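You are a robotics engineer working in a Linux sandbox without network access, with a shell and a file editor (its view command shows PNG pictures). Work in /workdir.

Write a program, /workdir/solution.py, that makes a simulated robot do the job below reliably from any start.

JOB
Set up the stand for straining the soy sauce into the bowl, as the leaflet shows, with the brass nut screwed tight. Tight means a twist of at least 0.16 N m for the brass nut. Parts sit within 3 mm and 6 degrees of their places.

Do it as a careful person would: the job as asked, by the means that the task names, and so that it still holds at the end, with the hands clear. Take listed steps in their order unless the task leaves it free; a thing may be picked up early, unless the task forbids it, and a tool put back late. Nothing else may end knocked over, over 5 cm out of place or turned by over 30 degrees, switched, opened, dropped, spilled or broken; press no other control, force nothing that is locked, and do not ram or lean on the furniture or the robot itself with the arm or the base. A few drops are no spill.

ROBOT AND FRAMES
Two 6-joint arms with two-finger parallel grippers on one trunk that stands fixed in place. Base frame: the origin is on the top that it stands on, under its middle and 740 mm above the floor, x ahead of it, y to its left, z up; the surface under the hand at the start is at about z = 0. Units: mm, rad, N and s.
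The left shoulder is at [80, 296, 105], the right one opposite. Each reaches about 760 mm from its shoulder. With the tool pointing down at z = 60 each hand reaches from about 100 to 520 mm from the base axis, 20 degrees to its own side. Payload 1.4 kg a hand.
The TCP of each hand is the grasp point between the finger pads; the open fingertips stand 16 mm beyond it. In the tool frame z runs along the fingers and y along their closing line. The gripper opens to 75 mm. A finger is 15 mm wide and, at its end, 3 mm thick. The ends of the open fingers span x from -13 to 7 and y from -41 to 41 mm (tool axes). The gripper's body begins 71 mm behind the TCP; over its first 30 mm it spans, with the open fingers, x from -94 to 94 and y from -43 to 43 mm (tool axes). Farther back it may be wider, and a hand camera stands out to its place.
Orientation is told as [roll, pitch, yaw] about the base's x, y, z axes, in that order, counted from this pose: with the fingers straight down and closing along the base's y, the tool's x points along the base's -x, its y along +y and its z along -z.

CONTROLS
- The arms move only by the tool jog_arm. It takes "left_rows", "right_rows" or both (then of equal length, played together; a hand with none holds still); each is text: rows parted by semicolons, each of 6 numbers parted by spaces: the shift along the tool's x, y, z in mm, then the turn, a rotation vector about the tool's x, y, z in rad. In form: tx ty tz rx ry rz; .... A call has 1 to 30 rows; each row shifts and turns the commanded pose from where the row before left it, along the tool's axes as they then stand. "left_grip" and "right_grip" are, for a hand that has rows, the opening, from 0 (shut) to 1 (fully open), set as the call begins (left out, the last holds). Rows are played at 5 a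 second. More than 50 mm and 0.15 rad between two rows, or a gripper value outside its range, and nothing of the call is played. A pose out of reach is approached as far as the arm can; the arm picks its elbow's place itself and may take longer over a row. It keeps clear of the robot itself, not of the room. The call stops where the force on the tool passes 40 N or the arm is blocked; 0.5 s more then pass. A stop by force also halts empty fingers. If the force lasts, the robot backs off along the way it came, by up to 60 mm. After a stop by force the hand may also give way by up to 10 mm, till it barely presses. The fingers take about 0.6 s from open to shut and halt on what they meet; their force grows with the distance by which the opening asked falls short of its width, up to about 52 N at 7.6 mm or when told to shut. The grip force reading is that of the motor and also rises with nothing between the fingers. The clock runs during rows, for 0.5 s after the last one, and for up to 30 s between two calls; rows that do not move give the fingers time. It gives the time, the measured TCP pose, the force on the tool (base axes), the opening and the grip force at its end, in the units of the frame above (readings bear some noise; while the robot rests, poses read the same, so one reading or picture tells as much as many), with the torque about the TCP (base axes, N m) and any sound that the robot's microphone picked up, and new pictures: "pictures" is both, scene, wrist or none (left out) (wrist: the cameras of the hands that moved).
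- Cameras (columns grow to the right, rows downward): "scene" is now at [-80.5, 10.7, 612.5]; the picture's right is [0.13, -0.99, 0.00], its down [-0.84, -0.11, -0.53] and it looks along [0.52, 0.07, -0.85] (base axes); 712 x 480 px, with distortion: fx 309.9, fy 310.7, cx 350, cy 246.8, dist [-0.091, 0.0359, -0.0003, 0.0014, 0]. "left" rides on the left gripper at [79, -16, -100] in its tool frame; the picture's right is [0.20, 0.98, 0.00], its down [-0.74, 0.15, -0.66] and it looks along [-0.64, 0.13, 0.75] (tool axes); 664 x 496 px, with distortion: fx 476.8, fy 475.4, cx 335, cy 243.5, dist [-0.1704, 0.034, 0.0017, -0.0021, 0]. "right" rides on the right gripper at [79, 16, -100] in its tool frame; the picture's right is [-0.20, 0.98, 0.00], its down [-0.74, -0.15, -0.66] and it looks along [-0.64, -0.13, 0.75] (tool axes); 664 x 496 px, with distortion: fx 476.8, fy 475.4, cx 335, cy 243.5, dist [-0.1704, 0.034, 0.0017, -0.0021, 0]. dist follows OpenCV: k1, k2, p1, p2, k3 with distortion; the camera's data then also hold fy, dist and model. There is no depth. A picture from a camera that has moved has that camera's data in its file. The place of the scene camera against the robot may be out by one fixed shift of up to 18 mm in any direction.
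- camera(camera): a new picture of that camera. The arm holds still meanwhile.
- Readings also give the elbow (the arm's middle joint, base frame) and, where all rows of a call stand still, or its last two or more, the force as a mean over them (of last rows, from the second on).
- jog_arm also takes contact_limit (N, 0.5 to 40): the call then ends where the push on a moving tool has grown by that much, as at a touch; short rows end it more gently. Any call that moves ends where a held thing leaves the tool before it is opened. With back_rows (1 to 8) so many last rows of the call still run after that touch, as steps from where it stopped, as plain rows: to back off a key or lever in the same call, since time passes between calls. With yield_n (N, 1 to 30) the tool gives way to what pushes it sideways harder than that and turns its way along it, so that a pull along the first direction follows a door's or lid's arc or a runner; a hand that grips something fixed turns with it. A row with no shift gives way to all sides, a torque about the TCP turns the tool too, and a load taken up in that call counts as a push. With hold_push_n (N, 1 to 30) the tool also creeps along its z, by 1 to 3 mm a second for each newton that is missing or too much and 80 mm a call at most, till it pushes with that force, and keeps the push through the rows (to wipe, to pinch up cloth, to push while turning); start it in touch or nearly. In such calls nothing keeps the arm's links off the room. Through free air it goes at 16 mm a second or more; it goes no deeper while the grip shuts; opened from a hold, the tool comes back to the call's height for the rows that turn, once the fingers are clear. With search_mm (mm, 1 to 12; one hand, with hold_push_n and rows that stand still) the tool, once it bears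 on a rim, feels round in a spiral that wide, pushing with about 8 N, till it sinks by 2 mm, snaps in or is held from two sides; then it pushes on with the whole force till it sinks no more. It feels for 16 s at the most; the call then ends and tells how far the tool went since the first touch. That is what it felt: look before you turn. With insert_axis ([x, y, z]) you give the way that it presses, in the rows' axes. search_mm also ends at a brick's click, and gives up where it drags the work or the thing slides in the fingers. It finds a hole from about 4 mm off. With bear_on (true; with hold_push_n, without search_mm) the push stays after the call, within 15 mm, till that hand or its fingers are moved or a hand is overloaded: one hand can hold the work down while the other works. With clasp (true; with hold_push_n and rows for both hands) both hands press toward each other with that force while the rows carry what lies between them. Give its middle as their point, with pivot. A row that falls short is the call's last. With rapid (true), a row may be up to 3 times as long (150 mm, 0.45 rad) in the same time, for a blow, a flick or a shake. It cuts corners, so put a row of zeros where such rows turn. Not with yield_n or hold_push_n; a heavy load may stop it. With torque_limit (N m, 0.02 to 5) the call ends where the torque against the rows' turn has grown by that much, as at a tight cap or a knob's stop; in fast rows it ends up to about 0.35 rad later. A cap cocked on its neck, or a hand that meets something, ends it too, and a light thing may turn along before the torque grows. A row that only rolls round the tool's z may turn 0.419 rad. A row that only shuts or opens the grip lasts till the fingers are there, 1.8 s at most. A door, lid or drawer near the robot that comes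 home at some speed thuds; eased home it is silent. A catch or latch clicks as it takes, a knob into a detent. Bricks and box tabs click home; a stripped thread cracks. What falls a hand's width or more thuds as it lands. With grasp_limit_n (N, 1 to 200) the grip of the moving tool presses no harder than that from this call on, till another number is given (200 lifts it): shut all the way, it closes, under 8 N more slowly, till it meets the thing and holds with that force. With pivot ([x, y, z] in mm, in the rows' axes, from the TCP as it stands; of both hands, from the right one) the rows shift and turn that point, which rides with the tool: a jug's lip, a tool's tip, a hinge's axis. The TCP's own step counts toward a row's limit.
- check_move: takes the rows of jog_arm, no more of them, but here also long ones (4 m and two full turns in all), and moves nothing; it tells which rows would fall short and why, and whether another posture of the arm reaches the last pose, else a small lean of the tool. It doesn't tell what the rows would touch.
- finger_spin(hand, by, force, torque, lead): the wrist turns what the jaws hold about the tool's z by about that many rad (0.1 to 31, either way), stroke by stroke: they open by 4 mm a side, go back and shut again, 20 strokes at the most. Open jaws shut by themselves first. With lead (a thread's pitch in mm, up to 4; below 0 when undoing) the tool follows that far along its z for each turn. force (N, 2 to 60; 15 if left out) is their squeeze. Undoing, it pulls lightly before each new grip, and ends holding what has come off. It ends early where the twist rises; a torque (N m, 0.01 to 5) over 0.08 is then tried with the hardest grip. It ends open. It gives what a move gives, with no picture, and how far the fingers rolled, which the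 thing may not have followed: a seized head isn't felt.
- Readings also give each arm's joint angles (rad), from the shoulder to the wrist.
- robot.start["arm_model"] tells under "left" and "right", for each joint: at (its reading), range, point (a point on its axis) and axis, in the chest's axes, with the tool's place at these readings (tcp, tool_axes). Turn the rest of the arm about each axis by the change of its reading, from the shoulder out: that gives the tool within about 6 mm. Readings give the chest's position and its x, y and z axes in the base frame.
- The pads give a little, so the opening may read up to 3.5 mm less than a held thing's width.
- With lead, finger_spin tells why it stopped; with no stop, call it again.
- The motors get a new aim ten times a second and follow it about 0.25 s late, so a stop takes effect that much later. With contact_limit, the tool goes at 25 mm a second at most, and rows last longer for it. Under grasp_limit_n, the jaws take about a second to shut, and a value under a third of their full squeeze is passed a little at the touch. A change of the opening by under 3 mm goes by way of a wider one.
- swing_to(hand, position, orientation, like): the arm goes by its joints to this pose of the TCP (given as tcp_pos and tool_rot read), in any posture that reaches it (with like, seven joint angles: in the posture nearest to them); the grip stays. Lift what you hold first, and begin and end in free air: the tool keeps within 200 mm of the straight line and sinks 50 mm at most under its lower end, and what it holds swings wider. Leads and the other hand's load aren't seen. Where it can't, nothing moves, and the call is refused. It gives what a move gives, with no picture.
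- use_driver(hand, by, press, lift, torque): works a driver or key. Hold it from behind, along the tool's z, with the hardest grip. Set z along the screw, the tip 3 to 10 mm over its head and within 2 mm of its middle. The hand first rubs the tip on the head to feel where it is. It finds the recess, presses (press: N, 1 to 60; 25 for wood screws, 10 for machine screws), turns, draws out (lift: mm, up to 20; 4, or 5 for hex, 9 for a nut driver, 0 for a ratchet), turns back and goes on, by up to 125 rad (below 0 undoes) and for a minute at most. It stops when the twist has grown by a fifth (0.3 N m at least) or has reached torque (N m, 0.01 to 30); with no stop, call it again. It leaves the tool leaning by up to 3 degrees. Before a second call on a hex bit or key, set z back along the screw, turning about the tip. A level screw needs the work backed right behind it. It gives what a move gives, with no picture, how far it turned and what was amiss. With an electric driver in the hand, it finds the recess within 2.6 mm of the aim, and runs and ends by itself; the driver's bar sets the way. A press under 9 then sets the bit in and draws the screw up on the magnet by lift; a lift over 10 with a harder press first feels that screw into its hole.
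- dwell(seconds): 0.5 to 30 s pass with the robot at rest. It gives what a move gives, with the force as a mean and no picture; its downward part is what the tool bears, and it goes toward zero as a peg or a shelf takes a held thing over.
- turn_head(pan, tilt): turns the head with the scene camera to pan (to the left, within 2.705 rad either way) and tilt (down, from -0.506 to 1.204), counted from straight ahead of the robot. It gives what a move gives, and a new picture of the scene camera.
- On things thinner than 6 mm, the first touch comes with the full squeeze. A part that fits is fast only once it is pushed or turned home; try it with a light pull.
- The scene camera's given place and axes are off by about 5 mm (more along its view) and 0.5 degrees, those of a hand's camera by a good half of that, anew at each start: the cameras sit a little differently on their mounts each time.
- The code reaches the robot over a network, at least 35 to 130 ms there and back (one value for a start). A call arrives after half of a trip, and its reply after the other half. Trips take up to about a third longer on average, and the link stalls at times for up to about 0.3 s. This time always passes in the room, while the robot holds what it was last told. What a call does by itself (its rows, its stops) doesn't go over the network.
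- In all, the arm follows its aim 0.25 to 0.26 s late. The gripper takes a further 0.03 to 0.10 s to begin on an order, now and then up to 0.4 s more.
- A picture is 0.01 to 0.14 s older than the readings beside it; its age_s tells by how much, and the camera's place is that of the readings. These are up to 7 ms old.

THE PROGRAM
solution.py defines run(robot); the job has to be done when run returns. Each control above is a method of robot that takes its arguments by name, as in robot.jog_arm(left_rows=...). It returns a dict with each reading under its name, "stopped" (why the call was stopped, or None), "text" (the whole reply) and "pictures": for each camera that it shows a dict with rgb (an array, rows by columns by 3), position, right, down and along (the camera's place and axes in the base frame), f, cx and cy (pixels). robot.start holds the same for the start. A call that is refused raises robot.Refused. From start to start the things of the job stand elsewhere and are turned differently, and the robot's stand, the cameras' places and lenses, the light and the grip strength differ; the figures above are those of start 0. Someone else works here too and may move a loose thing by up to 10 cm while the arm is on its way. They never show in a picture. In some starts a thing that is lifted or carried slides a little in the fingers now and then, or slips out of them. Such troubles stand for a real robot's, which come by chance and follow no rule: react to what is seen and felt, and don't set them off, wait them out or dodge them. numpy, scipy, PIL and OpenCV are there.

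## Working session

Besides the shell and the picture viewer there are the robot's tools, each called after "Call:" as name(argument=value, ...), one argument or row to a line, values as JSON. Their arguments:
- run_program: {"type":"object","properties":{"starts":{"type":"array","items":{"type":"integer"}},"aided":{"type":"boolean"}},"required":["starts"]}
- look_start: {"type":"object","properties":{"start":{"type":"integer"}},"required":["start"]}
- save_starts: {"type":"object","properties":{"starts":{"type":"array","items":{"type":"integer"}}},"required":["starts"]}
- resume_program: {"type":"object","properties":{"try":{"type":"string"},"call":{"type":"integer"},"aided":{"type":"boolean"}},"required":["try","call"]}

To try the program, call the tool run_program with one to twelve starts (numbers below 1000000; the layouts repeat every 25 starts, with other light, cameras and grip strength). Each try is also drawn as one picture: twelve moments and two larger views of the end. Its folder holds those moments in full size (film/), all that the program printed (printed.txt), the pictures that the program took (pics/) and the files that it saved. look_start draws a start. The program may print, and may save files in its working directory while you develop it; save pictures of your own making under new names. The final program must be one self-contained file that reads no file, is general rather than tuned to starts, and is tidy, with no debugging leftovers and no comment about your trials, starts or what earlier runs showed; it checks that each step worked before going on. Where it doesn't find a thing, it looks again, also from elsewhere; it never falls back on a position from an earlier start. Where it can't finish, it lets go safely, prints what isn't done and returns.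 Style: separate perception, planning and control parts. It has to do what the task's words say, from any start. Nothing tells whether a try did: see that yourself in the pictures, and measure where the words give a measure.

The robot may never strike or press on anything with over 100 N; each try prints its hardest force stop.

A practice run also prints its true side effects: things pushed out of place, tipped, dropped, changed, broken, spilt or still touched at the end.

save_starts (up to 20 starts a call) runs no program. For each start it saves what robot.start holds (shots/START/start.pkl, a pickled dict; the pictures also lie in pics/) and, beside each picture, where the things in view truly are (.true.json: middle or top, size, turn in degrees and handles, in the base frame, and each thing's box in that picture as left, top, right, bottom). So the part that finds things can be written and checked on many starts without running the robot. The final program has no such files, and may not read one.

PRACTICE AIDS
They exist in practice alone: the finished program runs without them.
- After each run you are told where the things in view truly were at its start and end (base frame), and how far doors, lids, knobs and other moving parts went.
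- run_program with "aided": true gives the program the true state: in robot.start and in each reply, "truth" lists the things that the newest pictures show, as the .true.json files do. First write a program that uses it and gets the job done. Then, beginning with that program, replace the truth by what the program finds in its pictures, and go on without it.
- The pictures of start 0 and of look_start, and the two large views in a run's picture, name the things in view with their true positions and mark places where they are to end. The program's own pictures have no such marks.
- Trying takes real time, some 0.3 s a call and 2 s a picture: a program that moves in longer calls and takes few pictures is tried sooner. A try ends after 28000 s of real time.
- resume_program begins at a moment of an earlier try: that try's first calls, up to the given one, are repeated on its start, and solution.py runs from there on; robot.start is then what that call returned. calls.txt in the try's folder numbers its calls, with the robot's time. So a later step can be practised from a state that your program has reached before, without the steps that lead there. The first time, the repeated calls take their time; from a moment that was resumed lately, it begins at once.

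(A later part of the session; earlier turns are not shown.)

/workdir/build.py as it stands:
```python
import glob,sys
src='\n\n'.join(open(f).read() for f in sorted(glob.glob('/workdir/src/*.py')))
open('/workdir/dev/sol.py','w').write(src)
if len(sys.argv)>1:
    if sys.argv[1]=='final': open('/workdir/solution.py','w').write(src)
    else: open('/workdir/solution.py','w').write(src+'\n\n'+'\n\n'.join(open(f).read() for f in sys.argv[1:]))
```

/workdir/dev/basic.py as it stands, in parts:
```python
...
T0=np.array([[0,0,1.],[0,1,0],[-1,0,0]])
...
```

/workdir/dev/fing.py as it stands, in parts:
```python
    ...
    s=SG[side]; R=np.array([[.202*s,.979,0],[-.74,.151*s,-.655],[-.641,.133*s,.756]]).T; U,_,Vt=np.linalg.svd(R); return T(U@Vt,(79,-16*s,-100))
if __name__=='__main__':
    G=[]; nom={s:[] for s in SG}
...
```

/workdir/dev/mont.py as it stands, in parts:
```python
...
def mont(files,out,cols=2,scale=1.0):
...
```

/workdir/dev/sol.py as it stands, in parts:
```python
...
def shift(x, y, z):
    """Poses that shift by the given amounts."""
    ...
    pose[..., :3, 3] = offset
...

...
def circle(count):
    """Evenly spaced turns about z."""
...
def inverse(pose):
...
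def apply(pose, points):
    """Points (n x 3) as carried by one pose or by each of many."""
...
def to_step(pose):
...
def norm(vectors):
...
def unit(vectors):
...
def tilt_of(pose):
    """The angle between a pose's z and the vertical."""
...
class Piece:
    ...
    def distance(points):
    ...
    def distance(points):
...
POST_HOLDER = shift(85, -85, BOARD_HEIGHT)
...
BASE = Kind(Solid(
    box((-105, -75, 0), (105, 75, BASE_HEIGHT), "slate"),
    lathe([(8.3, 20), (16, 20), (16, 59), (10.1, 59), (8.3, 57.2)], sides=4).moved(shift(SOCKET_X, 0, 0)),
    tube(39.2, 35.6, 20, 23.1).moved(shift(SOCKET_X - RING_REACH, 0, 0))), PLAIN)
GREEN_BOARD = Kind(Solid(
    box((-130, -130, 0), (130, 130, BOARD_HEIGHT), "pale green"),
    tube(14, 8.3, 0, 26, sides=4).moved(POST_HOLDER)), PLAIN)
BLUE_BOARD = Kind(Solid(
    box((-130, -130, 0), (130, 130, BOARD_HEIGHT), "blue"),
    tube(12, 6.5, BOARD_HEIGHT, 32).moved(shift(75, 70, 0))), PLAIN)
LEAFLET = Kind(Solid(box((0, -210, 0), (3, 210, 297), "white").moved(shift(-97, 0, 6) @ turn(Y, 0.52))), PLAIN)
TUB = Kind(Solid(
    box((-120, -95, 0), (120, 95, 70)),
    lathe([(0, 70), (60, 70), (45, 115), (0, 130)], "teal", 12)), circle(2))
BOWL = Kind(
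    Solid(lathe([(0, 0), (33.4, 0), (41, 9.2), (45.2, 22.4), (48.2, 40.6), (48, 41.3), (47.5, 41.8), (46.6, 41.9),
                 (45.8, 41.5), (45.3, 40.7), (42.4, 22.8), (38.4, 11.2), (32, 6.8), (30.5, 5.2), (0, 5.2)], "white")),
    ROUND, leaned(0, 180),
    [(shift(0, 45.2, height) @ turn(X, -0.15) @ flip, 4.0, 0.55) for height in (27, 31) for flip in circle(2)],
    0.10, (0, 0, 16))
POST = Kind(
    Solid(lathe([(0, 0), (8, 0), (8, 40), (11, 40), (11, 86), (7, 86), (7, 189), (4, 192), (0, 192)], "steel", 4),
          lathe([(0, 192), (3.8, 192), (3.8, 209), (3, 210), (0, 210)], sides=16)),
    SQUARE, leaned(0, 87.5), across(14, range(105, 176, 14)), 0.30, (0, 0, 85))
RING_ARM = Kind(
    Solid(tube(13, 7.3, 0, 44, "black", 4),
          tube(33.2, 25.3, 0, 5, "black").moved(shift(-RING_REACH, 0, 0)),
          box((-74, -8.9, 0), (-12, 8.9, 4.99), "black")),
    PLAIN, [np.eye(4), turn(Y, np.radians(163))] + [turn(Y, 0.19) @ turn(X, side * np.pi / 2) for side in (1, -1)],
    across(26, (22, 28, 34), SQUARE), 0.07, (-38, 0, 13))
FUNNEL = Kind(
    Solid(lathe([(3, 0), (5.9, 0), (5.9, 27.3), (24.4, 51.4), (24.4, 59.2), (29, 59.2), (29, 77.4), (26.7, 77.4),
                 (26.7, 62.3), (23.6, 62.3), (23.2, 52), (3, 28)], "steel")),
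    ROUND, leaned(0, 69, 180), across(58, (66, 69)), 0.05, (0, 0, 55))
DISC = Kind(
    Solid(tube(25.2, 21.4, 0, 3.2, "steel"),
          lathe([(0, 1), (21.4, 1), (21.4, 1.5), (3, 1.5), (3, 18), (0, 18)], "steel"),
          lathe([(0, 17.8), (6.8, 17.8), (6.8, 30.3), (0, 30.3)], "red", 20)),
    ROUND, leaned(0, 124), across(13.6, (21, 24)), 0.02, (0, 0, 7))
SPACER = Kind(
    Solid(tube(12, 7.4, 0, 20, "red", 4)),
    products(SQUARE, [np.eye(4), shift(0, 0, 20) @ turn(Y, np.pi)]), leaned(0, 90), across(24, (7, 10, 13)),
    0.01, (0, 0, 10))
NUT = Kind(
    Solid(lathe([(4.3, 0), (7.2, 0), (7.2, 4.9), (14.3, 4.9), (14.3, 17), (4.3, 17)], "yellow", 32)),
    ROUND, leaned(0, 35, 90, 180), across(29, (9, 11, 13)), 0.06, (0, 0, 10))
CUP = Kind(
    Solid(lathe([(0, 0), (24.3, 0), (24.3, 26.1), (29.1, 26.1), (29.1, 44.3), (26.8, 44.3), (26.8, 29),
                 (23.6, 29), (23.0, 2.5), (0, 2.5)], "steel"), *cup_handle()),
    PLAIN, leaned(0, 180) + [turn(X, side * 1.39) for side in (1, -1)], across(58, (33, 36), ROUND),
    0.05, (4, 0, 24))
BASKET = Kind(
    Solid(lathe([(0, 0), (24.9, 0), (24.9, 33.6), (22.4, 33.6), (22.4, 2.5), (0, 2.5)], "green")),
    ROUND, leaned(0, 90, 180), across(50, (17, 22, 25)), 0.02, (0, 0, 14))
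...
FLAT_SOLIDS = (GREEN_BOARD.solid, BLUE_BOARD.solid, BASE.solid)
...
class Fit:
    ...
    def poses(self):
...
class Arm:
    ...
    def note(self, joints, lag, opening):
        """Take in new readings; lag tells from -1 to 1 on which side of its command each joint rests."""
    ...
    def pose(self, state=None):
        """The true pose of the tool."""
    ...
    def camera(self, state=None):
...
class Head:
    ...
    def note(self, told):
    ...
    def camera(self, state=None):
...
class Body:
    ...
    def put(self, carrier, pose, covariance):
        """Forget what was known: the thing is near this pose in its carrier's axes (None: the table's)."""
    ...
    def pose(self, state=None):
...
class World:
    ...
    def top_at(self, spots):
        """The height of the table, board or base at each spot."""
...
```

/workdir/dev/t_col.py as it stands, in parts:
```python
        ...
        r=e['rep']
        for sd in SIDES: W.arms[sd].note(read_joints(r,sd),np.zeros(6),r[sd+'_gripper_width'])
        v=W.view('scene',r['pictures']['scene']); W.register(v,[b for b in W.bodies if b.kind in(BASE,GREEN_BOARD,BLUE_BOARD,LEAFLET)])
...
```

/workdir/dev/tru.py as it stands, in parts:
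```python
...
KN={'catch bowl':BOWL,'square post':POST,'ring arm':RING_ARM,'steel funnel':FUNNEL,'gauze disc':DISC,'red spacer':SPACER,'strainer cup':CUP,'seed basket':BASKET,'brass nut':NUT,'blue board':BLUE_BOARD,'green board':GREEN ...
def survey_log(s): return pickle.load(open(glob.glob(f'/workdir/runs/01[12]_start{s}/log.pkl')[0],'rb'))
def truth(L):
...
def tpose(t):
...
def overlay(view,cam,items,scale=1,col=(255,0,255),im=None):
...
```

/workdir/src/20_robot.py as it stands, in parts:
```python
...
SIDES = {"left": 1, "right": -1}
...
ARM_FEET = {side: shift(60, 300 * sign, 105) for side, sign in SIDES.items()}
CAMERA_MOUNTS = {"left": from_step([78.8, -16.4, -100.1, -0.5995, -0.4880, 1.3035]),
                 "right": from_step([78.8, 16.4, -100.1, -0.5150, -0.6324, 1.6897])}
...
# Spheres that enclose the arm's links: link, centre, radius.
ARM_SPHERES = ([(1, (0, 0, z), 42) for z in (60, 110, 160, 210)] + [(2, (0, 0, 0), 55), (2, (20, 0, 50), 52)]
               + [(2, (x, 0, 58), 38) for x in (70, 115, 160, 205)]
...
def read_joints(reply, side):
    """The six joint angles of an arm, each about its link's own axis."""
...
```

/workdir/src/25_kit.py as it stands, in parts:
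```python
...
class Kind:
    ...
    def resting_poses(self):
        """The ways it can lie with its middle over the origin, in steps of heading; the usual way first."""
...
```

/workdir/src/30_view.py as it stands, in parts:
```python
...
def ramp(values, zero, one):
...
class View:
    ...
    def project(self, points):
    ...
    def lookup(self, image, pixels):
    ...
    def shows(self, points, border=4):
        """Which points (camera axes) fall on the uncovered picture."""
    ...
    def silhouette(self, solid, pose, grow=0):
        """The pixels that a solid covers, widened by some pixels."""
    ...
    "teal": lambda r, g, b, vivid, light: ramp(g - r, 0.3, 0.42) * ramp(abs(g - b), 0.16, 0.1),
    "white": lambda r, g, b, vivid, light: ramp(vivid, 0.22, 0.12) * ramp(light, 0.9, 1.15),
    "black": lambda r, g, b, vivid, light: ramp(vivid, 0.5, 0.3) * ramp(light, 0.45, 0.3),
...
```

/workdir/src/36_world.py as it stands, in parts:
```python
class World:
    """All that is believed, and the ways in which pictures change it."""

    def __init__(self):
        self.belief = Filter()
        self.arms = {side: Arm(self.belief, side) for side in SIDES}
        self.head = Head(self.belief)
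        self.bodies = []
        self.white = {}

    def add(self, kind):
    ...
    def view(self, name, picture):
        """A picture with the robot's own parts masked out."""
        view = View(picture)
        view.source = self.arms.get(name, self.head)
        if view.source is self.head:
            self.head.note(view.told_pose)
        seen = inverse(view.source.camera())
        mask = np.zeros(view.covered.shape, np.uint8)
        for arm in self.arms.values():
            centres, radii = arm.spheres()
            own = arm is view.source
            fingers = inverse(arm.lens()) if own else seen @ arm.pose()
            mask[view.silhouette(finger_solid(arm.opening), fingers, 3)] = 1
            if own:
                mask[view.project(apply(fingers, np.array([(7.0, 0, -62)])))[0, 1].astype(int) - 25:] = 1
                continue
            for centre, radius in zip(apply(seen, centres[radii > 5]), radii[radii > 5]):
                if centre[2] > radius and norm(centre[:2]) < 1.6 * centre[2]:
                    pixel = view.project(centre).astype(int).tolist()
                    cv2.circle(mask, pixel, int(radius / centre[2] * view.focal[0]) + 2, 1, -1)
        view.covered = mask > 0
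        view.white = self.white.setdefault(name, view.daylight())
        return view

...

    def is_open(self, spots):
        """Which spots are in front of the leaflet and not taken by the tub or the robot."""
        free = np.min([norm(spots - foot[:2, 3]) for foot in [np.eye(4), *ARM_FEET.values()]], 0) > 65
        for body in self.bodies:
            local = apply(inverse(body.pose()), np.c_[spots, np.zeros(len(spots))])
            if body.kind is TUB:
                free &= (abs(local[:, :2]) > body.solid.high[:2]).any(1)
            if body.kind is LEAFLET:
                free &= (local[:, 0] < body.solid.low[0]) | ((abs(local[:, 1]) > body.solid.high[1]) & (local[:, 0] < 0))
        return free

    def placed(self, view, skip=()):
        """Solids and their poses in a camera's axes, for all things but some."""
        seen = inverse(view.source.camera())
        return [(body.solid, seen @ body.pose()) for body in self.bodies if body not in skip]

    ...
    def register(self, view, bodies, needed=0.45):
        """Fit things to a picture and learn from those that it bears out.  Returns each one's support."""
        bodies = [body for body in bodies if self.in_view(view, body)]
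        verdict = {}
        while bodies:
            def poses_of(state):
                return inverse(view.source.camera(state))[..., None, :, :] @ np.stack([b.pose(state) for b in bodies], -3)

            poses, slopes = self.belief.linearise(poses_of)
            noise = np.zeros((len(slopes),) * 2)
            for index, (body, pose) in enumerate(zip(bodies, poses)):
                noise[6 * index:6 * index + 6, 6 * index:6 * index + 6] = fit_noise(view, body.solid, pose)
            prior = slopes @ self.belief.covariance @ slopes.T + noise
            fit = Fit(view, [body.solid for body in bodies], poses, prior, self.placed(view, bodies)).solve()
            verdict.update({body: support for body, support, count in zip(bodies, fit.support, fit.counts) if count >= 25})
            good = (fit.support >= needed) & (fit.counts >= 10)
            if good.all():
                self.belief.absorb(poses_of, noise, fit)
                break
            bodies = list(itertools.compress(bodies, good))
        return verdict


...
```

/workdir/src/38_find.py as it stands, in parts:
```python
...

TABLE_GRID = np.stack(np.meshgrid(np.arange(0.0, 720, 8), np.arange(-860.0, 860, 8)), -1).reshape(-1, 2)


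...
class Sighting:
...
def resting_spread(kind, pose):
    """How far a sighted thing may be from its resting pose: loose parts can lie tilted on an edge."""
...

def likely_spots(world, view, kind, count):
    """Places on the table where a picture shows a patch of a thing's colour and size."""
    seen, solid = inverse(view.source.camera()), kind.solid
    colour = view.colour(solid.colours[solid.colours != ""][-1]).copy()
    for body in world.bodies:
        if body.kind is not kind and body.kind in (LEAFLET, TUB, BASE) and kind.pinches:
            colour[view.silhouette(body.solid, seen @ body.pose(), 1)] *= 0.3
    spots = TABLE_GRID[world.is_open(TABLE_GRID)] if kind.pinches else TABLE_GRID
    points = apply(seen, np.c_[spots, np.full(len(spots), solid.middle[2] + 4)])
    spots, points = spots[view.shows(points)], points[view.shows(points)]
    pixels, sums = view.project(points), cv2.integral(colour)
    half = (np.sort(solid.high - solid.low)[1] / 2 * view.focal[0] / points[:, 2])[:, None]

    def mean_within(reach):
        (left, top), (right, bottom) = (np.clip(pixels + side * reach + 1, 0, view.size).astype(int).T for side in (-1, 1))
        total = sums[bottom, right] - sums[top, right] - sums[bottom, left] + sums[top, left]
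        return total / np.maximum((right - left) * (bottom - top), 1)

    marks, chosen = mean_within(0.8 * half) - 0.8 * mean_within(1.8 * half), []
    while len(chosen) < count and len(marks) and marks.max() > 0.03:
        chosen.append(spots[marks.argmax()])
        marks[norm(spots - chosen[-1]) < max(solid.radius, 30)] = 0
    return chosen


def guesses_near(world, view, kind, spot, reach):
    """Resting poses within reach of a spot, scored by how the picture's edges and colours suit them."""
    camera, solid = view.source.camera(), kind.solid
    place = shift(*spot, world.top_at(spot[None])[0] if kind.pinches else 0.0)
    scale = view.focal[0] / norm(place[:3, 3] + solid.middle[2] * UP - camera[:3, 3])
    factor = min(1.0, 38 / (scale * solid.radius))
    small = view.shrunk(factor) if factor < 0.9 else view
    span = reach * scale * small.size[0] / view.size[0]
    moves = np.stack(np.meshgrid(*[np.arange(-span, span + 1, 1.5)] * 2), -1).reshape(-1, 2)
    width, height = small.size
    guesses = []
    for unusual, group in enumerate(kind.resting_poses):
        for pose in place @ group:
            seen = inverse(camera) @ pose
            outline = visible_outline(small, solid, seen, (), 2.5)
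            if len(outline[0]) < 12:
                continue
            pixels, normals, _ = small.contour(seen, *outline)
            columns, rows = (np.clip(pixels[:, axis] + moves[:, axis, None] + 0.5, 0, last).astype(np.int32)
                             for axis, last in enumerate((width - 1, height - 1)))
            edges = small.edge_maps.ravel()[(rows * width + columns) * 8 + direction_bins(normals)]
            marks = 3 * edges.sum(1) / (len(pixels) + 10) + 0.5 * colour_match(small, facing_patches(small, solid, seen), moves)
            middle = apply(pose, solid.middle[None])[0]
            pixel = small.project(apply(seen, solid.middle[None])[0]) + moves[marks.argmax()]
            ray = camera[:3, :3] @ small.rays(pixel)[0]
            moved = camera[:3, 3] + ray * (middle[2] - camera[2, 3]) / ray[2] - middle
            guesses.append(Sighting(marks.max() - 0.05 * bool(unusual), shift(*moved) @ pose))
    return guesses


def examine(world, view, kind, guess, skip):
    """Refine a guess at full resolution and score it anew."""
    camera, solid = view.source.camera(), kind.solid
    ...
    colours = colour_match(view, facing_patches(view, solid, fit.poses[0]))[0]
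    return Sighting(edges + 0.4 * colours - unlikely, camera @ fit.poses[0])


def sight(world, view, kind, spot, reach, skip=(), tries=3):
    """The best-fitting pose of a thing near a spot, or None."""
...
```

```bash
cd /workdir; python3 - <<'E'
s=open('src/38_find.py').read()
a=s.index('def likely_spots'); b=s.index('def guesses_near')
s=s[:a]+'''def colour_marks(world, view, kind):
    """For each spot of the table, how much a picture shows a patch of a thing's colour and size there."""
    seen, solid = inverse(view.source.camera()), kind.solid
    colour = view.colour(solid.colours[solid.colours != ""][-1]).copy()
    for body in world.bodies:
        if body.kind in (LEAFLET, TUB, BASE) and kind.pinches:
            colour[view.silhouette(body.solid, seen @ body.pose(), 1)] *= 0.3
    points = apply(seen, np.c_[TABLE_GRID, np.full(len(TABLE_GRID), solid.middle[2] + 4)])
    pixels, sums = view.project(points), cv2.integral(colour)
    half = np.sort(solid.high - solid.low)[1] / 2 * view.focal[0] / np.maximum(points[:, 2:], 20)

    def mean_within(reach):
        (left, top), (right, bottom) = (np.clip(pixels + way * reach + 1, 0, view.size).astype(int).T for way in (-1, 1))
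        total = sums[bottom, right] - sums[top, right] - sums[bottom, left] + sums[top, left]
        return total / np.maximum((right - left) * (bottom - top), 1)

    return (mean_within(0.8 * half) - mean_within(1.8 * half)) * view.shows(points)


def likely_spots(world, views, kind, skip, count):
    """The free spots that best match a thing's colour, each with the view that shows it most fully."""
    marks = []
    for view in views:
        world.recall(view)
        marks.append(colour_marks(world, view, kind))
    marks = np.max(marks, 0) * (world.is_open(TABLE_GRID, skip) if kind.pinches else 1)
    least = max(0.03, 0.2 * marks.max())
    for _ in range(count):
        if marks.max() < least:
            return
        spot = TABLE_GRID[marks.argmax()]
        marks[norm(TABLE_GRID - spot) < max(kind.solid.radius, 30)] = 0
        yield spot, clearest_view(views, spot, kind.solid.radius)


def clearest_view(views, spot, radius):
    points = apply(shift(*spot, 15) @ circle(12), np.array([(radius, 0, 0), (radius / 2, 0, 0)])).reshape(-1, 3)
    seen = [apply(inverse(view.told_pose), points) for view in views]
    return views[np.argmax([view.shows(ring).mean() + 0.1 * unit(ring)[:, 2].mean() for view, ring in zip(views, seen)])]


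'''+s[b:]
s=s.replace('def guesses_near(world, view, kind, spot, reach):','def guesses_near(world, view, kind, spot, reach, groups):')
s=s.replace('for unusual, group in enumerate(kind.resting_poses):','for unusual, group in enumerate(kind.resting_poses[:groups]):')
s=s[:s.index('def sight(')]+'''def sight(world, view, kind, spot, reach, skip=(), groups=None, tries=3):
    """The best-fitting pose of a thing near a spot; groups limits how many ways of lying are tried."""
    world.recall(view)
    guesses = sorted(guesses_near(world, view, kind, spot, reach, groups), key=lambda guess: -guess.score)
    guesses = [guess for guess in guesses[:tries] if guess.score > max(0.3, guesses[0].score - 0.3)]
    sightings = [examine(world, view, kind, guess, skip) for guess in guesses]
    return max(sightings, key=lambda sighting: sighting.score, default=Sighting(0.0, shift(*spot, 0)))


def find(world, views, kind, skip=()):
    """The best sighting of a thing anywhere in some views: first as it usually stands, then in any way."""
    best = Sighting(0.0, np.eye(4))
    for groups in (1, None):
        for spot, view in likely_spots(world, views, kind, skip, 6):
            sighting = sight(world, view, kind, spot, max(20, 0.6 * kind.solid.radius), skip, groups)
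            best = max(best, sighting, key=lambda each: each.score)
            if best.score > 1.0:
                break
        if best.score > 0.85:
            break
    return best
'''
open('src/38_find.py','w').write(s)
s=open('src/36_world.py').read()
a=s.index('    def is_open'); b=s.index('    def placed')
s=s[:a]+'''    def is_open(self, spots, skip=()):
        """Which spots are in front of the leaflet and not taken by the robot or by a known thing."""
        free = norm(spots) > 65
        for foot in ARM_FEET.values():
            free &= (abs(spots - foot[:2, 3]) > FOOT_PLATE).any(1)
        for body in self.bodies:
            if body in skip or body.solid in FLAT_SOLIDS or body.carrier is not None:
                continue
            if body.kind is LEAFLET:
                x, y, _ = apply(inverse(body.pose()), np.c_[spots, np.zeros(len(spots))]).T
                free &= (x < body.solid.low[0]) | ((abs(y) > body.solid.high[1]) & (x < 0))
            else:
                hull = ConvexHull(apply(body.pose(), body.solid.vertices)[:, :2]).equations
                free &= (spots @ hull[:, :2].T + hull[:, 2]).max(1) > (-12 if body.kind in (RING_ARM, POST) else 5)
        return free

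    def recall(self, view):
        """Turn the believed scene camera to where it was for a picture."""
        if view.source is self.head:
            self.head.note(view.told_pose)

'''+s[b:]
s=s.replace('''        if view.source is self.head:
            self.head.note(view.told_pose)
        seen =''','''        self.recall(view)
        seen =''')
s=s.replace('''        bodies = [body for body in bodies if self.in_view''','''        self.recall(view)
        bodies = [body for body in bodies if self.in_view''')
open('src/36_world.py','w').write(s)
s=open('src/20_robot.py').read()
s=s.replace('CAMERA_MOUNTS =','FOOT_PLATE = np.array([42, 104])\nCAMERA_MOUNTS =')
open('src/20_robot.py','w').write(s)
E
python3 build.py; cd dev; cat > t_find.py <<'E'
from tru import *
import sys
NAME={v:k for k,v in KN.items()}
def mid(k,P): return apply(P,k.solid.middle[None])[0]
def survey(s,show=True):
    L=survey_log(s); W=World(); TR=truth(L); V=[]; T0=time.time()
    for e in L[4:7]:
        r=e['rep']
        for sd in SIDES: W.arms[sd].note(read_joints(r,sd),np.zeros(6),r[sd+'_gripper_width'])
        V.append(r['pictures']['scene'])
    V=[W.view('scene',p) for p in V]; out=[]
    for k in [BASE,GREEN_BOARD,BLUE_BOARD,LEAFLET,TUB,POST,BOWL,DISC,SPACER,NUT,BASKET,RING_ARM,RING_ARM,CUP,FUNNEL]:
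        t0=time.time()
        if k is LEAFLET:
            sp=W.bodies[0].pose()[:2,3]+(250,-170); g=sight(W,clearest_view(V,sp,200),k,sp,150)
        elif k is POST: g=Sighting(1,W.bodies[1].pose()@POST_HOLDER)
        else: g=find(W,V,k)
        d,t=min([(norm(mid(k,g.pose)-mid(k,tpose(t))),t) for t in TR if KN[t['name']] is k],default=(-1,None),key=lambda a:a[0])
        dy=(to_step(inverse(tpose(t))@g.pose)[5] if t and k in(RING_ARM,CUP,GREEN_BOARD,BLUE_BOARD,BASE) else 0)
        out.append(f'{NAME[k].split()[-1][:4]} {g.score:.2f}/{d:.0f}'+(f'/t{tilt_of(g.pose):.1f}' if tilt_of(g.pose)>.25 else '')+(f'/y{dy:.1f}' if abs(dy)>.15 else '')+('!!' if d>20 else ''))
        b=W.add(k); b.put(None,g.pose,resting_spread(k,g.pose))
        if k is LEAFLET:
            for v in V: W.register(v,W.bodies)
    if show: print(s,f'{time.time()-T0:.0f}s',' '.join(out),flush=True)
    return W,V
if __name__=='__main__':
    for s in map(int,sys.argv[1:]): survey(s)
E
export OMP_NUM_THREADS=1 OPENBLAS_NUM_THREADS=1; (python3 t_find.py 0 1 2 3 4 5 6 7 8 9 10 11 > /tmp/a.txt &  python3 t_find.py 12 13 14 15 16 18 19 20 21 22 23 24 > /tmp/b.txt; wait); cat /tmp/a.txt /tmp/b.txt
```

```text
0 18s base 1.14/6 boar 1.04/4 boar 1.14/8 leaf 0.84/8 tub 0.76/10 post 1.00/3 bowl 1.16/7 disc 0.78/10 spac 0.87/4 nut 0.77/4/t0.6 bask 0.95/6 arm 1.11/3 arm 1.10/3 cup 0.93/5 funn 0.65/522!!
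1 16s base 1.14/15 boar 1.04/16 boar 0.90/12 leaf 0.99/18 tub 0.72/9 post 1.00/13 bowl 1.05/11 disc 1.15/10 spac 1.08/13 nut 0.93/13/t0.6 bask 1.00/12 arm 1.12/13 arm 1.10/12 cup 0.91/12 funn 0.83/12
2 11s base 1.08/22!! boar 0.92/19 boar 0.82/19 leaf 0.76/45!! tub 0.81/23!! post 1.00/19 bowl 1.08/18 disc 1.02/21!! spac 0.98/20/t1.6 nut 1.11/18 bask 0.93/22!! arm 1.11/20 arm 1.09/20!! cup 0.88/17 funn 0.98/22!!
3 13s base 1.11/-1 boar 0.92/9 boar 0.91/2 leaf 0.91/15 tub 0.75/12 post 1.00/7 bowl 1.03/6 disc 1.19/4 spac 0.88/5 nut 0.88/5 bask 0.85/11/t0.3 arm 1.10/5 arm 1.11/6 cup 0.90/1123/t1.6/y2.0!! funn 0.75/130/t3.1!!
4 19s base 1.14/-1 boar 0.98/7 boar 1.04/12 leaf 0.92/29!! tub 0.79/11 post 1.00/6 bowl 1.04/11 disc 1.25/9 spac 0.80/12 nut 0.99/6 bask 0.97/11 arm 1.09/6 arm 1.10/6 cup 0.97/1055/t1.6/y0.8!! funn 1.00/9
5 23s base 1.13/13 boar 0.94/14 boar 0.99/12 leaf 0.97/16 tub 0.82/9 post 1.00/15 bowl 1.10/9 disc 1.00/11 spac 0.79/14 nut 0.93/13/t0.7 bask 0.93/10 arm 1.15/14 arm 1.12/14 cup 0.94/15/t2.7/y-0.5 funn 0.90/14
6 16s base 1.21/10 boar 0.98/9 boar 1.10/8 leaf 1.05/13 tub 0.79/-1 post 1.00/9 bowl 1.05/9 disc 1.04/11 spac 0.93/10 nut 1.06/10 bask 0.93/12 arm 1.16/10 arm 1.08/11 cup 0.85/8 funn 0.90/8
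7 15s base 1.14/7 boar 1.05/6 boar 1.05/7 leaf 0.96/10 tub 0.77/11 post 1.00/7 bowl 1.06/8 disc 1.14/7 spac 0.94/6 nut 0.95/6/t0.7 bask 0.85/11/t0.3 arm 1.01/5 arm 1.03/5 cup 0.89/7 funn 0.77/1148/t1.4!!
8 18s base 1.15/5 boar 1.05/7 boar 0.92/5 leaf 1.07/11 tub 0.79/-1 post 1.00/5 bowl 1.04/6 disc 0.84/6 spac 1.07/6 nut 0.95/5 bask 0.93/6 arm 1.09/5 arm 1.06/5 cup 0.92/310/y2.7!! funn 0.61/726/t1.2!!
9 15s base 1.15/-1 boar 0.99/10 boar 0.90/13 leaf 0.89/32!! tub 0.80/15 post 1.00/9 bowl 0.98/12 disc 1.13/14 spac 0.85/10 nut 1.01/11 bask 0.92/22!! arm 1.09/8 arm 1.10/9 cup 1.00/1005/t1.6/y-1.6!! funn 0.89/15
10 17s base 1.18/-1 boar 1.12/5 boar 1.00/10 leaf 1.07/25!! tub 0.81/7 post 1.00/6 bowl 1.06/9 disc 0.83/11 spac 0.80/8 nut 1.10/9 bask 0.93/9 arm 1.11/7 arm 1.10/7 cup 0.93/1212/t1.6/y1.9!! funn 0.77/13
11 16s base 1.08/12 boar 1.17/8 boar 0.91/11 leaf 1.05/29!! tub 0.72/-1 post 1.00/10 bowl 1.02/11 disc 1.15/12 spac 0.78/11 nut 1.10/10 bask 0.97/21!! arm 1.07/9 arm 1.07/8 cup 0.82/458/t1.6/y1.8!! funn 0.78/194/t1.2!!
12 26s base 1.11/9 boar 1.10/9 boar 0.98/6 leaf 1.13/25!! tub 0.77/9 post 1.00/9 bowl 1.06/8 disc 0.78/13 spac 0.82/12 nut 0.91/8/t0.6 bask 0.99/11 arm 1.08/8 arm 1.09/7 cup 0.81/9 funn 0.73/9
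13 15s base 1.16/-1 boar 1.06/10 boar 0.99/8 leaf 1.13/11 tub 0.79/7 post 1.00/8 bowl 0.97/8 disc 0.90/8 spac 0.94/9 nut 0.99/8 bask 0.96/15 arm 1.04/9 arm 1.11/8 cup 0.86/13 funn 0.92/8
14 17s base 1.11/15 boar 1.02/16 boar 0.81/14 leaf 1.00/-1 tub 0.76/20 post 1.00/16 bowl 1.00/16 disc 0.85/13 spac 0.78/16/t1.7 nut 0.97/17 bask 0.96/13 arm 1.07/16 arm 1.07/16 cup 0.73/12 funn 0.78/13
15 10s base 1.05/7 boar 1.03/5 boar 0.86/7 leaf 1.01/13 tub 0.79/6 post 1.00/6 bowl 1.12/7 disc 0.96/8 spac 0.92/6 nut 1.06/6 bask 0.93/10 arm 1.08/4 arm 1.07/3 cup 0.92/9/t0.3 funn 0.86/8
16 25s base 1.10/-1 boar 0.92/6 boar 0.94/7 leaf 0.98/13 tub 0.81/4 post 1.00/4 bowl 1.07/7 disc 1.12/8 spac 0.93/6 nut 0.88/5 bask 0.89/10 arm 1.04/5 arm 1.04/5 cup 0.83/859/t1.6/y-1.1!! funn 0.79/286!!
18 21s base 1.09/7 boar 1.09/10 boar 0.97/5 leaf 1.06/7 tub 0.76/7 post 1.00/8 bowl 1.01/4 disc 0.82/5 spac 0.87/7 nut 1.03/5 bask 0.97/4 arm 1.02/11 arm 1.02/11 cup 0.91/1231/t1.6/y-0.6!! funn 0.86/4
19 29s base 1.08/15 boar 1.01/13 boar 0.97/14 leaf 1.00/-1 tub 0.74/18 post 1.00/13 bowl 0.93/12 disc 0.69/12 spac 0.83/13/t1.6 nut 1.12/13 bask 0.90/14 arm 1.08/13 arm 1.05/14 cup 0.76/15 funn 0.78/16
20 13s base 1.12/5 boar 1.04/4 boar 0.98/9 leaf 0.82/12 tub 0.76/8 post 1.00/5 bowl 1.09/7 disc 1.13/8 spac 1.01/6 nut 0.99/5 bask 0.92/19 arm 1.08/4 arm 1.08/4 cup 0.93/17 funn 0.71/885/t1.2!!
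21 16s base 1.14/9 boar 0.87/7 boar 0.75/9 leaf 0.93/30!! tub 0.83/-1 post 1.00/7 bowl 1.03/5 disc 0.90/8 spac 1.00/7 nut 1.13/6 bask 1.00/24!! arm 1.02/7 arm 1.05/7 cup 0.90/10 funn 0.82/8
22 10s base 1.13/10 boar 0.99/12 boar 1.03/10 leaf 1.14/10 tub 0.82/10 post 1.00/11 bowl 1.12/7 disc 1.21/6 spac 0.92/13 nut 0.92/11 bask 0.97/10 arm 1.05/11 arm 1.04/11 cup 0.93/6 funn 0.71/914/t1.3!!
23 15s base 1.15/-1 boar 1.12/10 boar 1.02/11 leaf 0.85/10 tub 0.74/15 post 1.00/12 bowl 1.07/11 disc 1.09/8 spac 0.76/11/t0.3 nut 0.94/12 bask 0.88/9 arm 1.05/12 arm 1.05/12 cup 0.97/967/t1.6/y1.0!! funn 0.78/299!!
24 15s base 1.11/-1 boar 0.93/14 boar 0.92/15 leaf 0.87/29!! tub 0.75/13 post 1.00/14 bowl 1.07/12 disc 0.41/550!! spac 0.41/561!! nut 0.54/14 bask 1.01/13 arm 1.04/14 arm 1.04/14 cup 0.92/1126/t1.6/y-0.4!! funn 0.72/202!!
```

```bash
cd /workdir/dev; cat > t_find2.py <<'E'
from t_find import *
ims=[]
for s in map(int,sys.argv[1:]):
    W,V=survey(s)
    for v in (V[0],V[2]):
        W.recall(v); im=overlay(v,v.source.camera(),[(b.solid,b.pose()) for b in W.bodies[5:]],1.25); ims.append(im[:470])
mont(ims,'../view/m1.png',2)
E
python3 t_find2.py 24 0 16
```

```text
24 17s base 1.11/-1 boar 0.93/14 boar 0.92/15 leaf 0.87/29!! tub 0.75/13 post 1.00/14 bowl 1.07/12 disc 0.41/550!! spac 0.41/561!! nut 0.54/14 bask 1.01/13 arm 1.04/14 arm 1.04/14 cup 0.92/1126/t1.6/y-0.4!! funn 0.72/202!!
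0 11s base 1.14/6 boar 1.04/4 boar 1.14/8 leaf 0.84/8 tub 0.76/10 post 1.00/3 bowl 1.16/7 disc 0.78/10 spac 0.87/4 nut 0.77/4/t0.6 bask 0.95/6 arm 1.11/3 arm 1.10/3 cup 0.93/5 funn 0.65/522!!
16 18s base 1.10/-1 boar 0.92/6 boar 0.94/7 leaf 0.98/13 tub 0.81/4 post 1.00/4 bowl 1.07/7 disc 1.12/8 spac 0.93/6 nut 0.88/5 bask 0.89/10 arm 1.04/5 arm 1.04/5 cup 0.83/859/t1.6/y-1.1!! funn 0.79/286!!
```

View /workdir/view/m1.png

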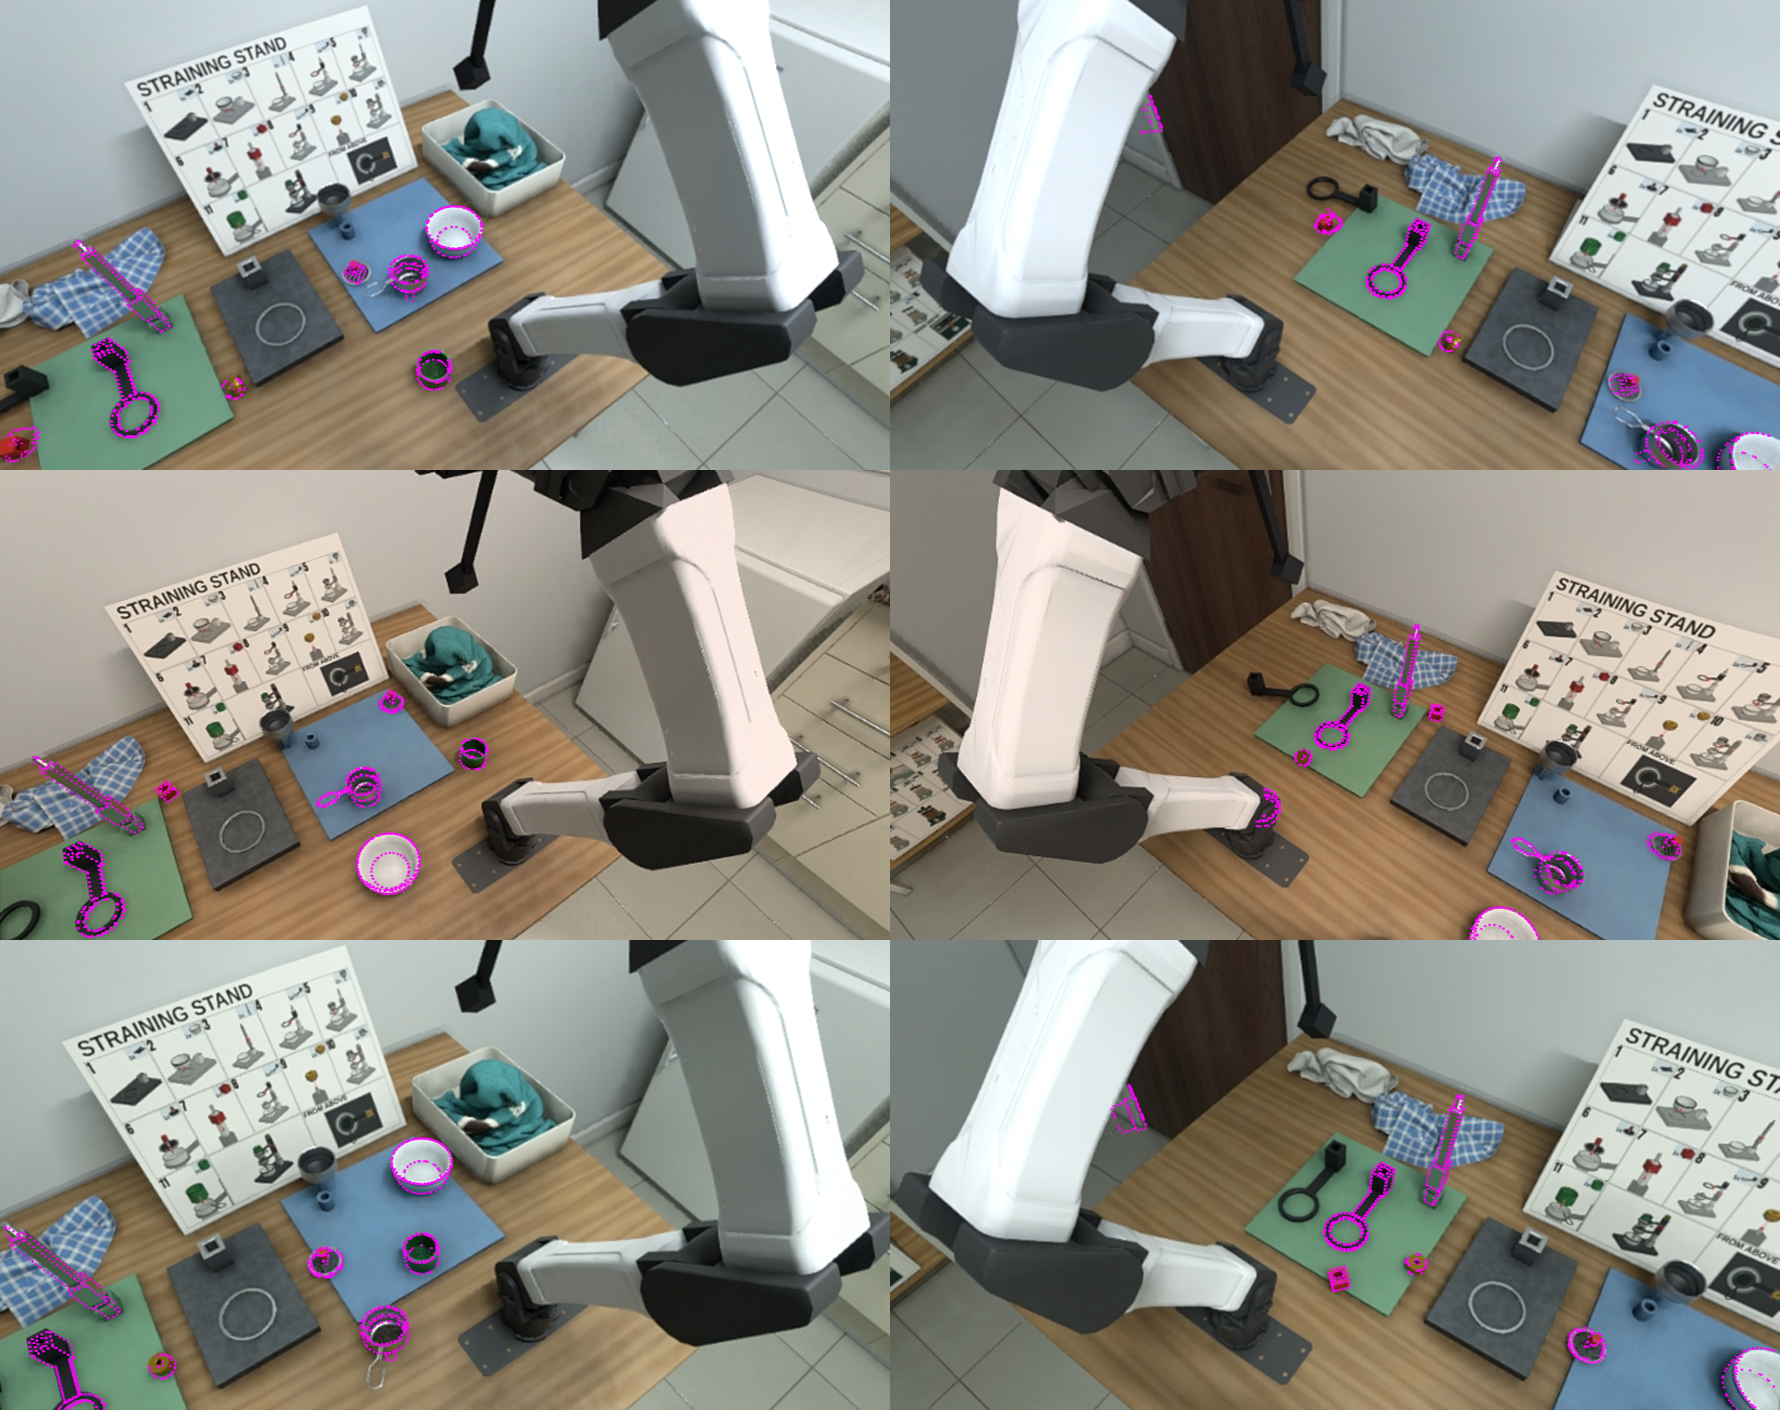

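```bash
cd /workdir; python3 - <<'E'
s=open('src/38_find.py').read()
s=s.replace("if body.kind in (LEAFLET, TUB, BASE) and kind.pinches:","if body.kind in (TUB, BASE) and kind.pinches:")
s=s.replace("    return (mean_within(0.8 * half) - mean_within(1.8 * half)) * view.shows(points)",
"    return (mean_within(0.8 * half) - mean_within(1.8 * half)) * view.shows(points)")
s=s.replace('''def likely_spots(''','''def table_spots(world, views):
    """Which spots of the grid lie on the table: those within the hull of all the wood and boards seen."""
    wood = np.zeros(len(TABLE_GRID), bool)
    for view in views:
        points = apply(inverse(view.told_pose), np.c_[TABLE_GRID, np.zeros(len(TABLE_GRID))])
        wood |= view.shows(points) & (view.lookup(cv2.blur(view.colour("wood"), (7, 7)), view.project(points)) > 0.7)
    wood |= world.top_at(TABLE_GRID) > 0
    count, labels = cv2.connectedComponents(wood.reshape(TABLE_SHAPE).astype(np.uint8))
    largest = np.bincount(labels.ravel(), minlength=2)[1:].argmax() + 1
    hull = ConvexHull(TABLE_GRID[labels.ravel() == largest]).equations
    return -(TABLE_GRID @ hull[:, :2].T + hull[:, 2]).max(1)


def likely_spots(''')
s=s.replace('''TABLE_GRID = np.stack(np.meshgrid(np.arange(0.0, 720, 8), np.arange(-860.0, 860, 8)), -1).reshape(-1, 2)
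''','''TABLE_SHAPE = (220, 90)
TABLE_GRID = np.stack(np.meshgrid(np.arange(TABLE_SHAPE[1]), np.arange(TABLE_SHAPE[0]) - 110), -1).reshape(-1, 2) * 8.0
''')
s=s.replace('''(world.is_open(TABLE_GRID, skip) if kind.pinches else 1)''','''(world.is_open(TABLE_GRID, skip) & (world.table_depth > 0) if kind.pinches else 1)''')
s=s.replace('''    return Sighting(edges + 0.4 * colours - unlikely, camera @ fit.poses[0])''','''    cloud = apply(fit.poses[0], solid.cloud)
    taken = max([(other.distance(apply(inverse(pose), cloud)) < 3).mean() for other, pose in blockers], default=0)
    return Sighting(edges + 0.4 * colours - unlikely - 2 * max(taken - 0.1, 0), camera @ fit.poses[0])''')
s=s.replace("kind, skip, 6)","kind, skip, 8)")
open('src/38_find.py','w').write(s)
s=open('src/30_view.py').read()
s=s.replace('''    "white": lambda''','''    "wood": lambda r, g, b, vivid, light: ramp(r - g, 0.1, 0.17) * ramp(g - b, 0.1, 0.17) * ramp(light, 0.4, 0.55),
    "white": lambda''')
open('src/30_view.py','w').write(s)
s=open('src/20_robot.py').read()
s=s.replace("ARM_SPHERES = ([(1, (0, 0, z), 42) for z in (60, 110, 160, 210)]","ARM_SPHERES = ([(0, (0, 0, -80), 45), (0, (0, 0, -40), 45), (0, (20, 0, 0), 52)]\n               + [(1, (0, 0, z), 42) for z in (60, 110, 160, 210)]")
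open('src/20_robot.py','w').write(s)
E
python3 build.py; cd dev; python3 - <<'E'
s=open('t_find.py').read()
s=s.replace("            for v in V: W.register(v,W.bodies)\n","            for v in V: W.register(v,W.bodies)\n            W.table_depth=table_spots(W,V)\n")
s=s.replace("('!!' if d>20 else '')","('!!' if d>30 else '')")
open('t_find.py','w').write(s)
E
cat > /tmp/d.py <<'E'
from t_find import *
W,V=survey(24); W.bodies=W.bodies[:7]
for k in (DISC,SPACER,NUT):
  for sp,v in likely_spots(W,V,k,(),4):
    W.recall(v); G=sorted(guesses_near(W,v,k,sp,20,None),key=lambda g:-g.score)[:3]
    print(sp,V.index(v),[(round(g.score,2),round(tilt_of(g.pose),1),round(examine(W,v,k,g,()).score,2)) for g in G])
mont([v.rgb[...,::-1] for v in V]+[np.uint8(255*v.colour('wood'))[...,None].repeat(3,2) for v in V],'../view/m1.png',3,.9)
E
PYTHONPATH=. python3 /tmp/d.py
```

```text
Traceback (most recent call last):
  File "/tmp/d.py", line 1, in <module>
    from t_find import *
  File "/workdir/dev/t_find.py", line 1, in <module>
    from tru import *
  File "/workdir/dev/tru.py", line 1, in <module>
    from sol import *
  File "/workdir/dev/sol.py", line 17, in <module>
    import cv2
ModuleNotFoundError: No module named 'cv2'
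```

View /workdir/view/m1.png

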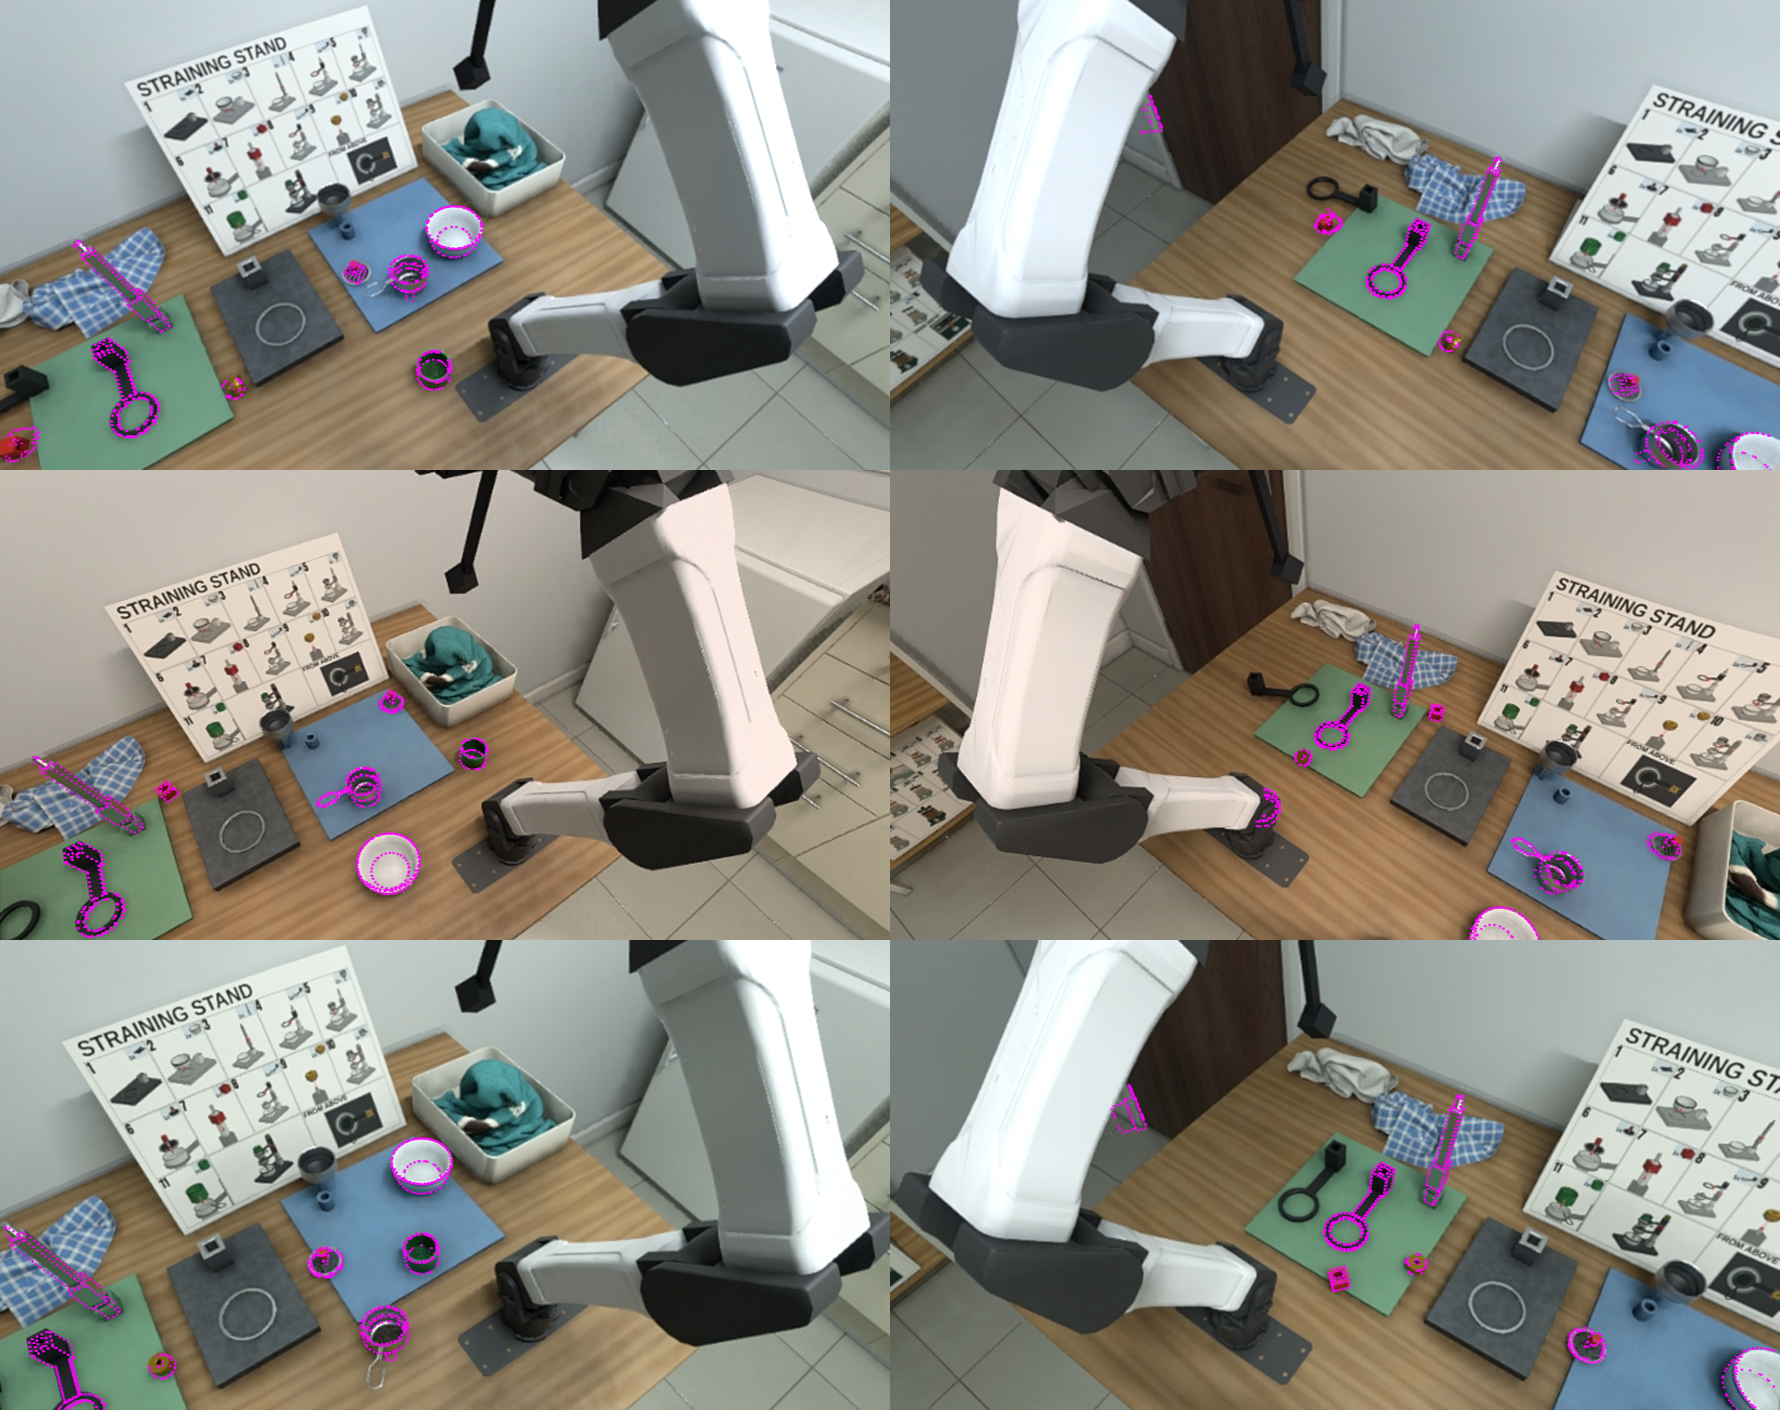

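```bash
cd /workdir/dev; cp /tmp/d.py d.py; python3 d.py
```

```text
24 27s base 1.11/-1 boar 0.93/14 boar 0.94/15 leaf 0.87/29 tub 0.74/13 post 1.00/12 bowl 1.05/11 disc 0.65/507/t2.0!! spac 0.81/13/t1.6 nut 0.59/13 bask 1.03/12 arm 1.06/13 arm 0.97/17 cup 0.88/259/y-0.6!! funn 0.74/202!!
[376. 376.] 2 [(np.float32(0.94), np.float64(2.2), np.float64(0.28)), (np.float32(0.92), np.float64(0.0), np.float64(0.4)), (np.float32(0.82), np.float64(2.2), np.float64(0.27))]
[352. 352.] 2 [(np.float32(0.83), np.float64(2.2), np.float64(0.65)), (np.float32(0.83), np.float64(2.2), np.float64(0.26)), (np.float32(0.8), np.float64(2.2), np.float64(0.17))]
[376. 368.] 2 [(np.float32(1.28), np.float64(1.6), np.float64(0.79)), (np.float32(1.23), np.float64(1.6), np.float64(0.81)), (np.float32(1.23), np.float64(1.6), np.float64(0.77))]
[ 376. -192.] 0 [(np.float32(0.86), np.float64(0.0), np.float64(0.4)), (np.float32(0.76), np.float64(0.0), np.float64(0.36)), (np.float32(0.75), np.float64(0.0), np.float64(0.25))]
[280.  64.] 1 [(np.float32(1.05), np.float64(0.6), np.float64(0.47)), (np.float32(1.04), np.float64(0.6), np.float64(0.48)), (np.float32(1.04), np.float64(1.6), np.float64(0.48))]
```

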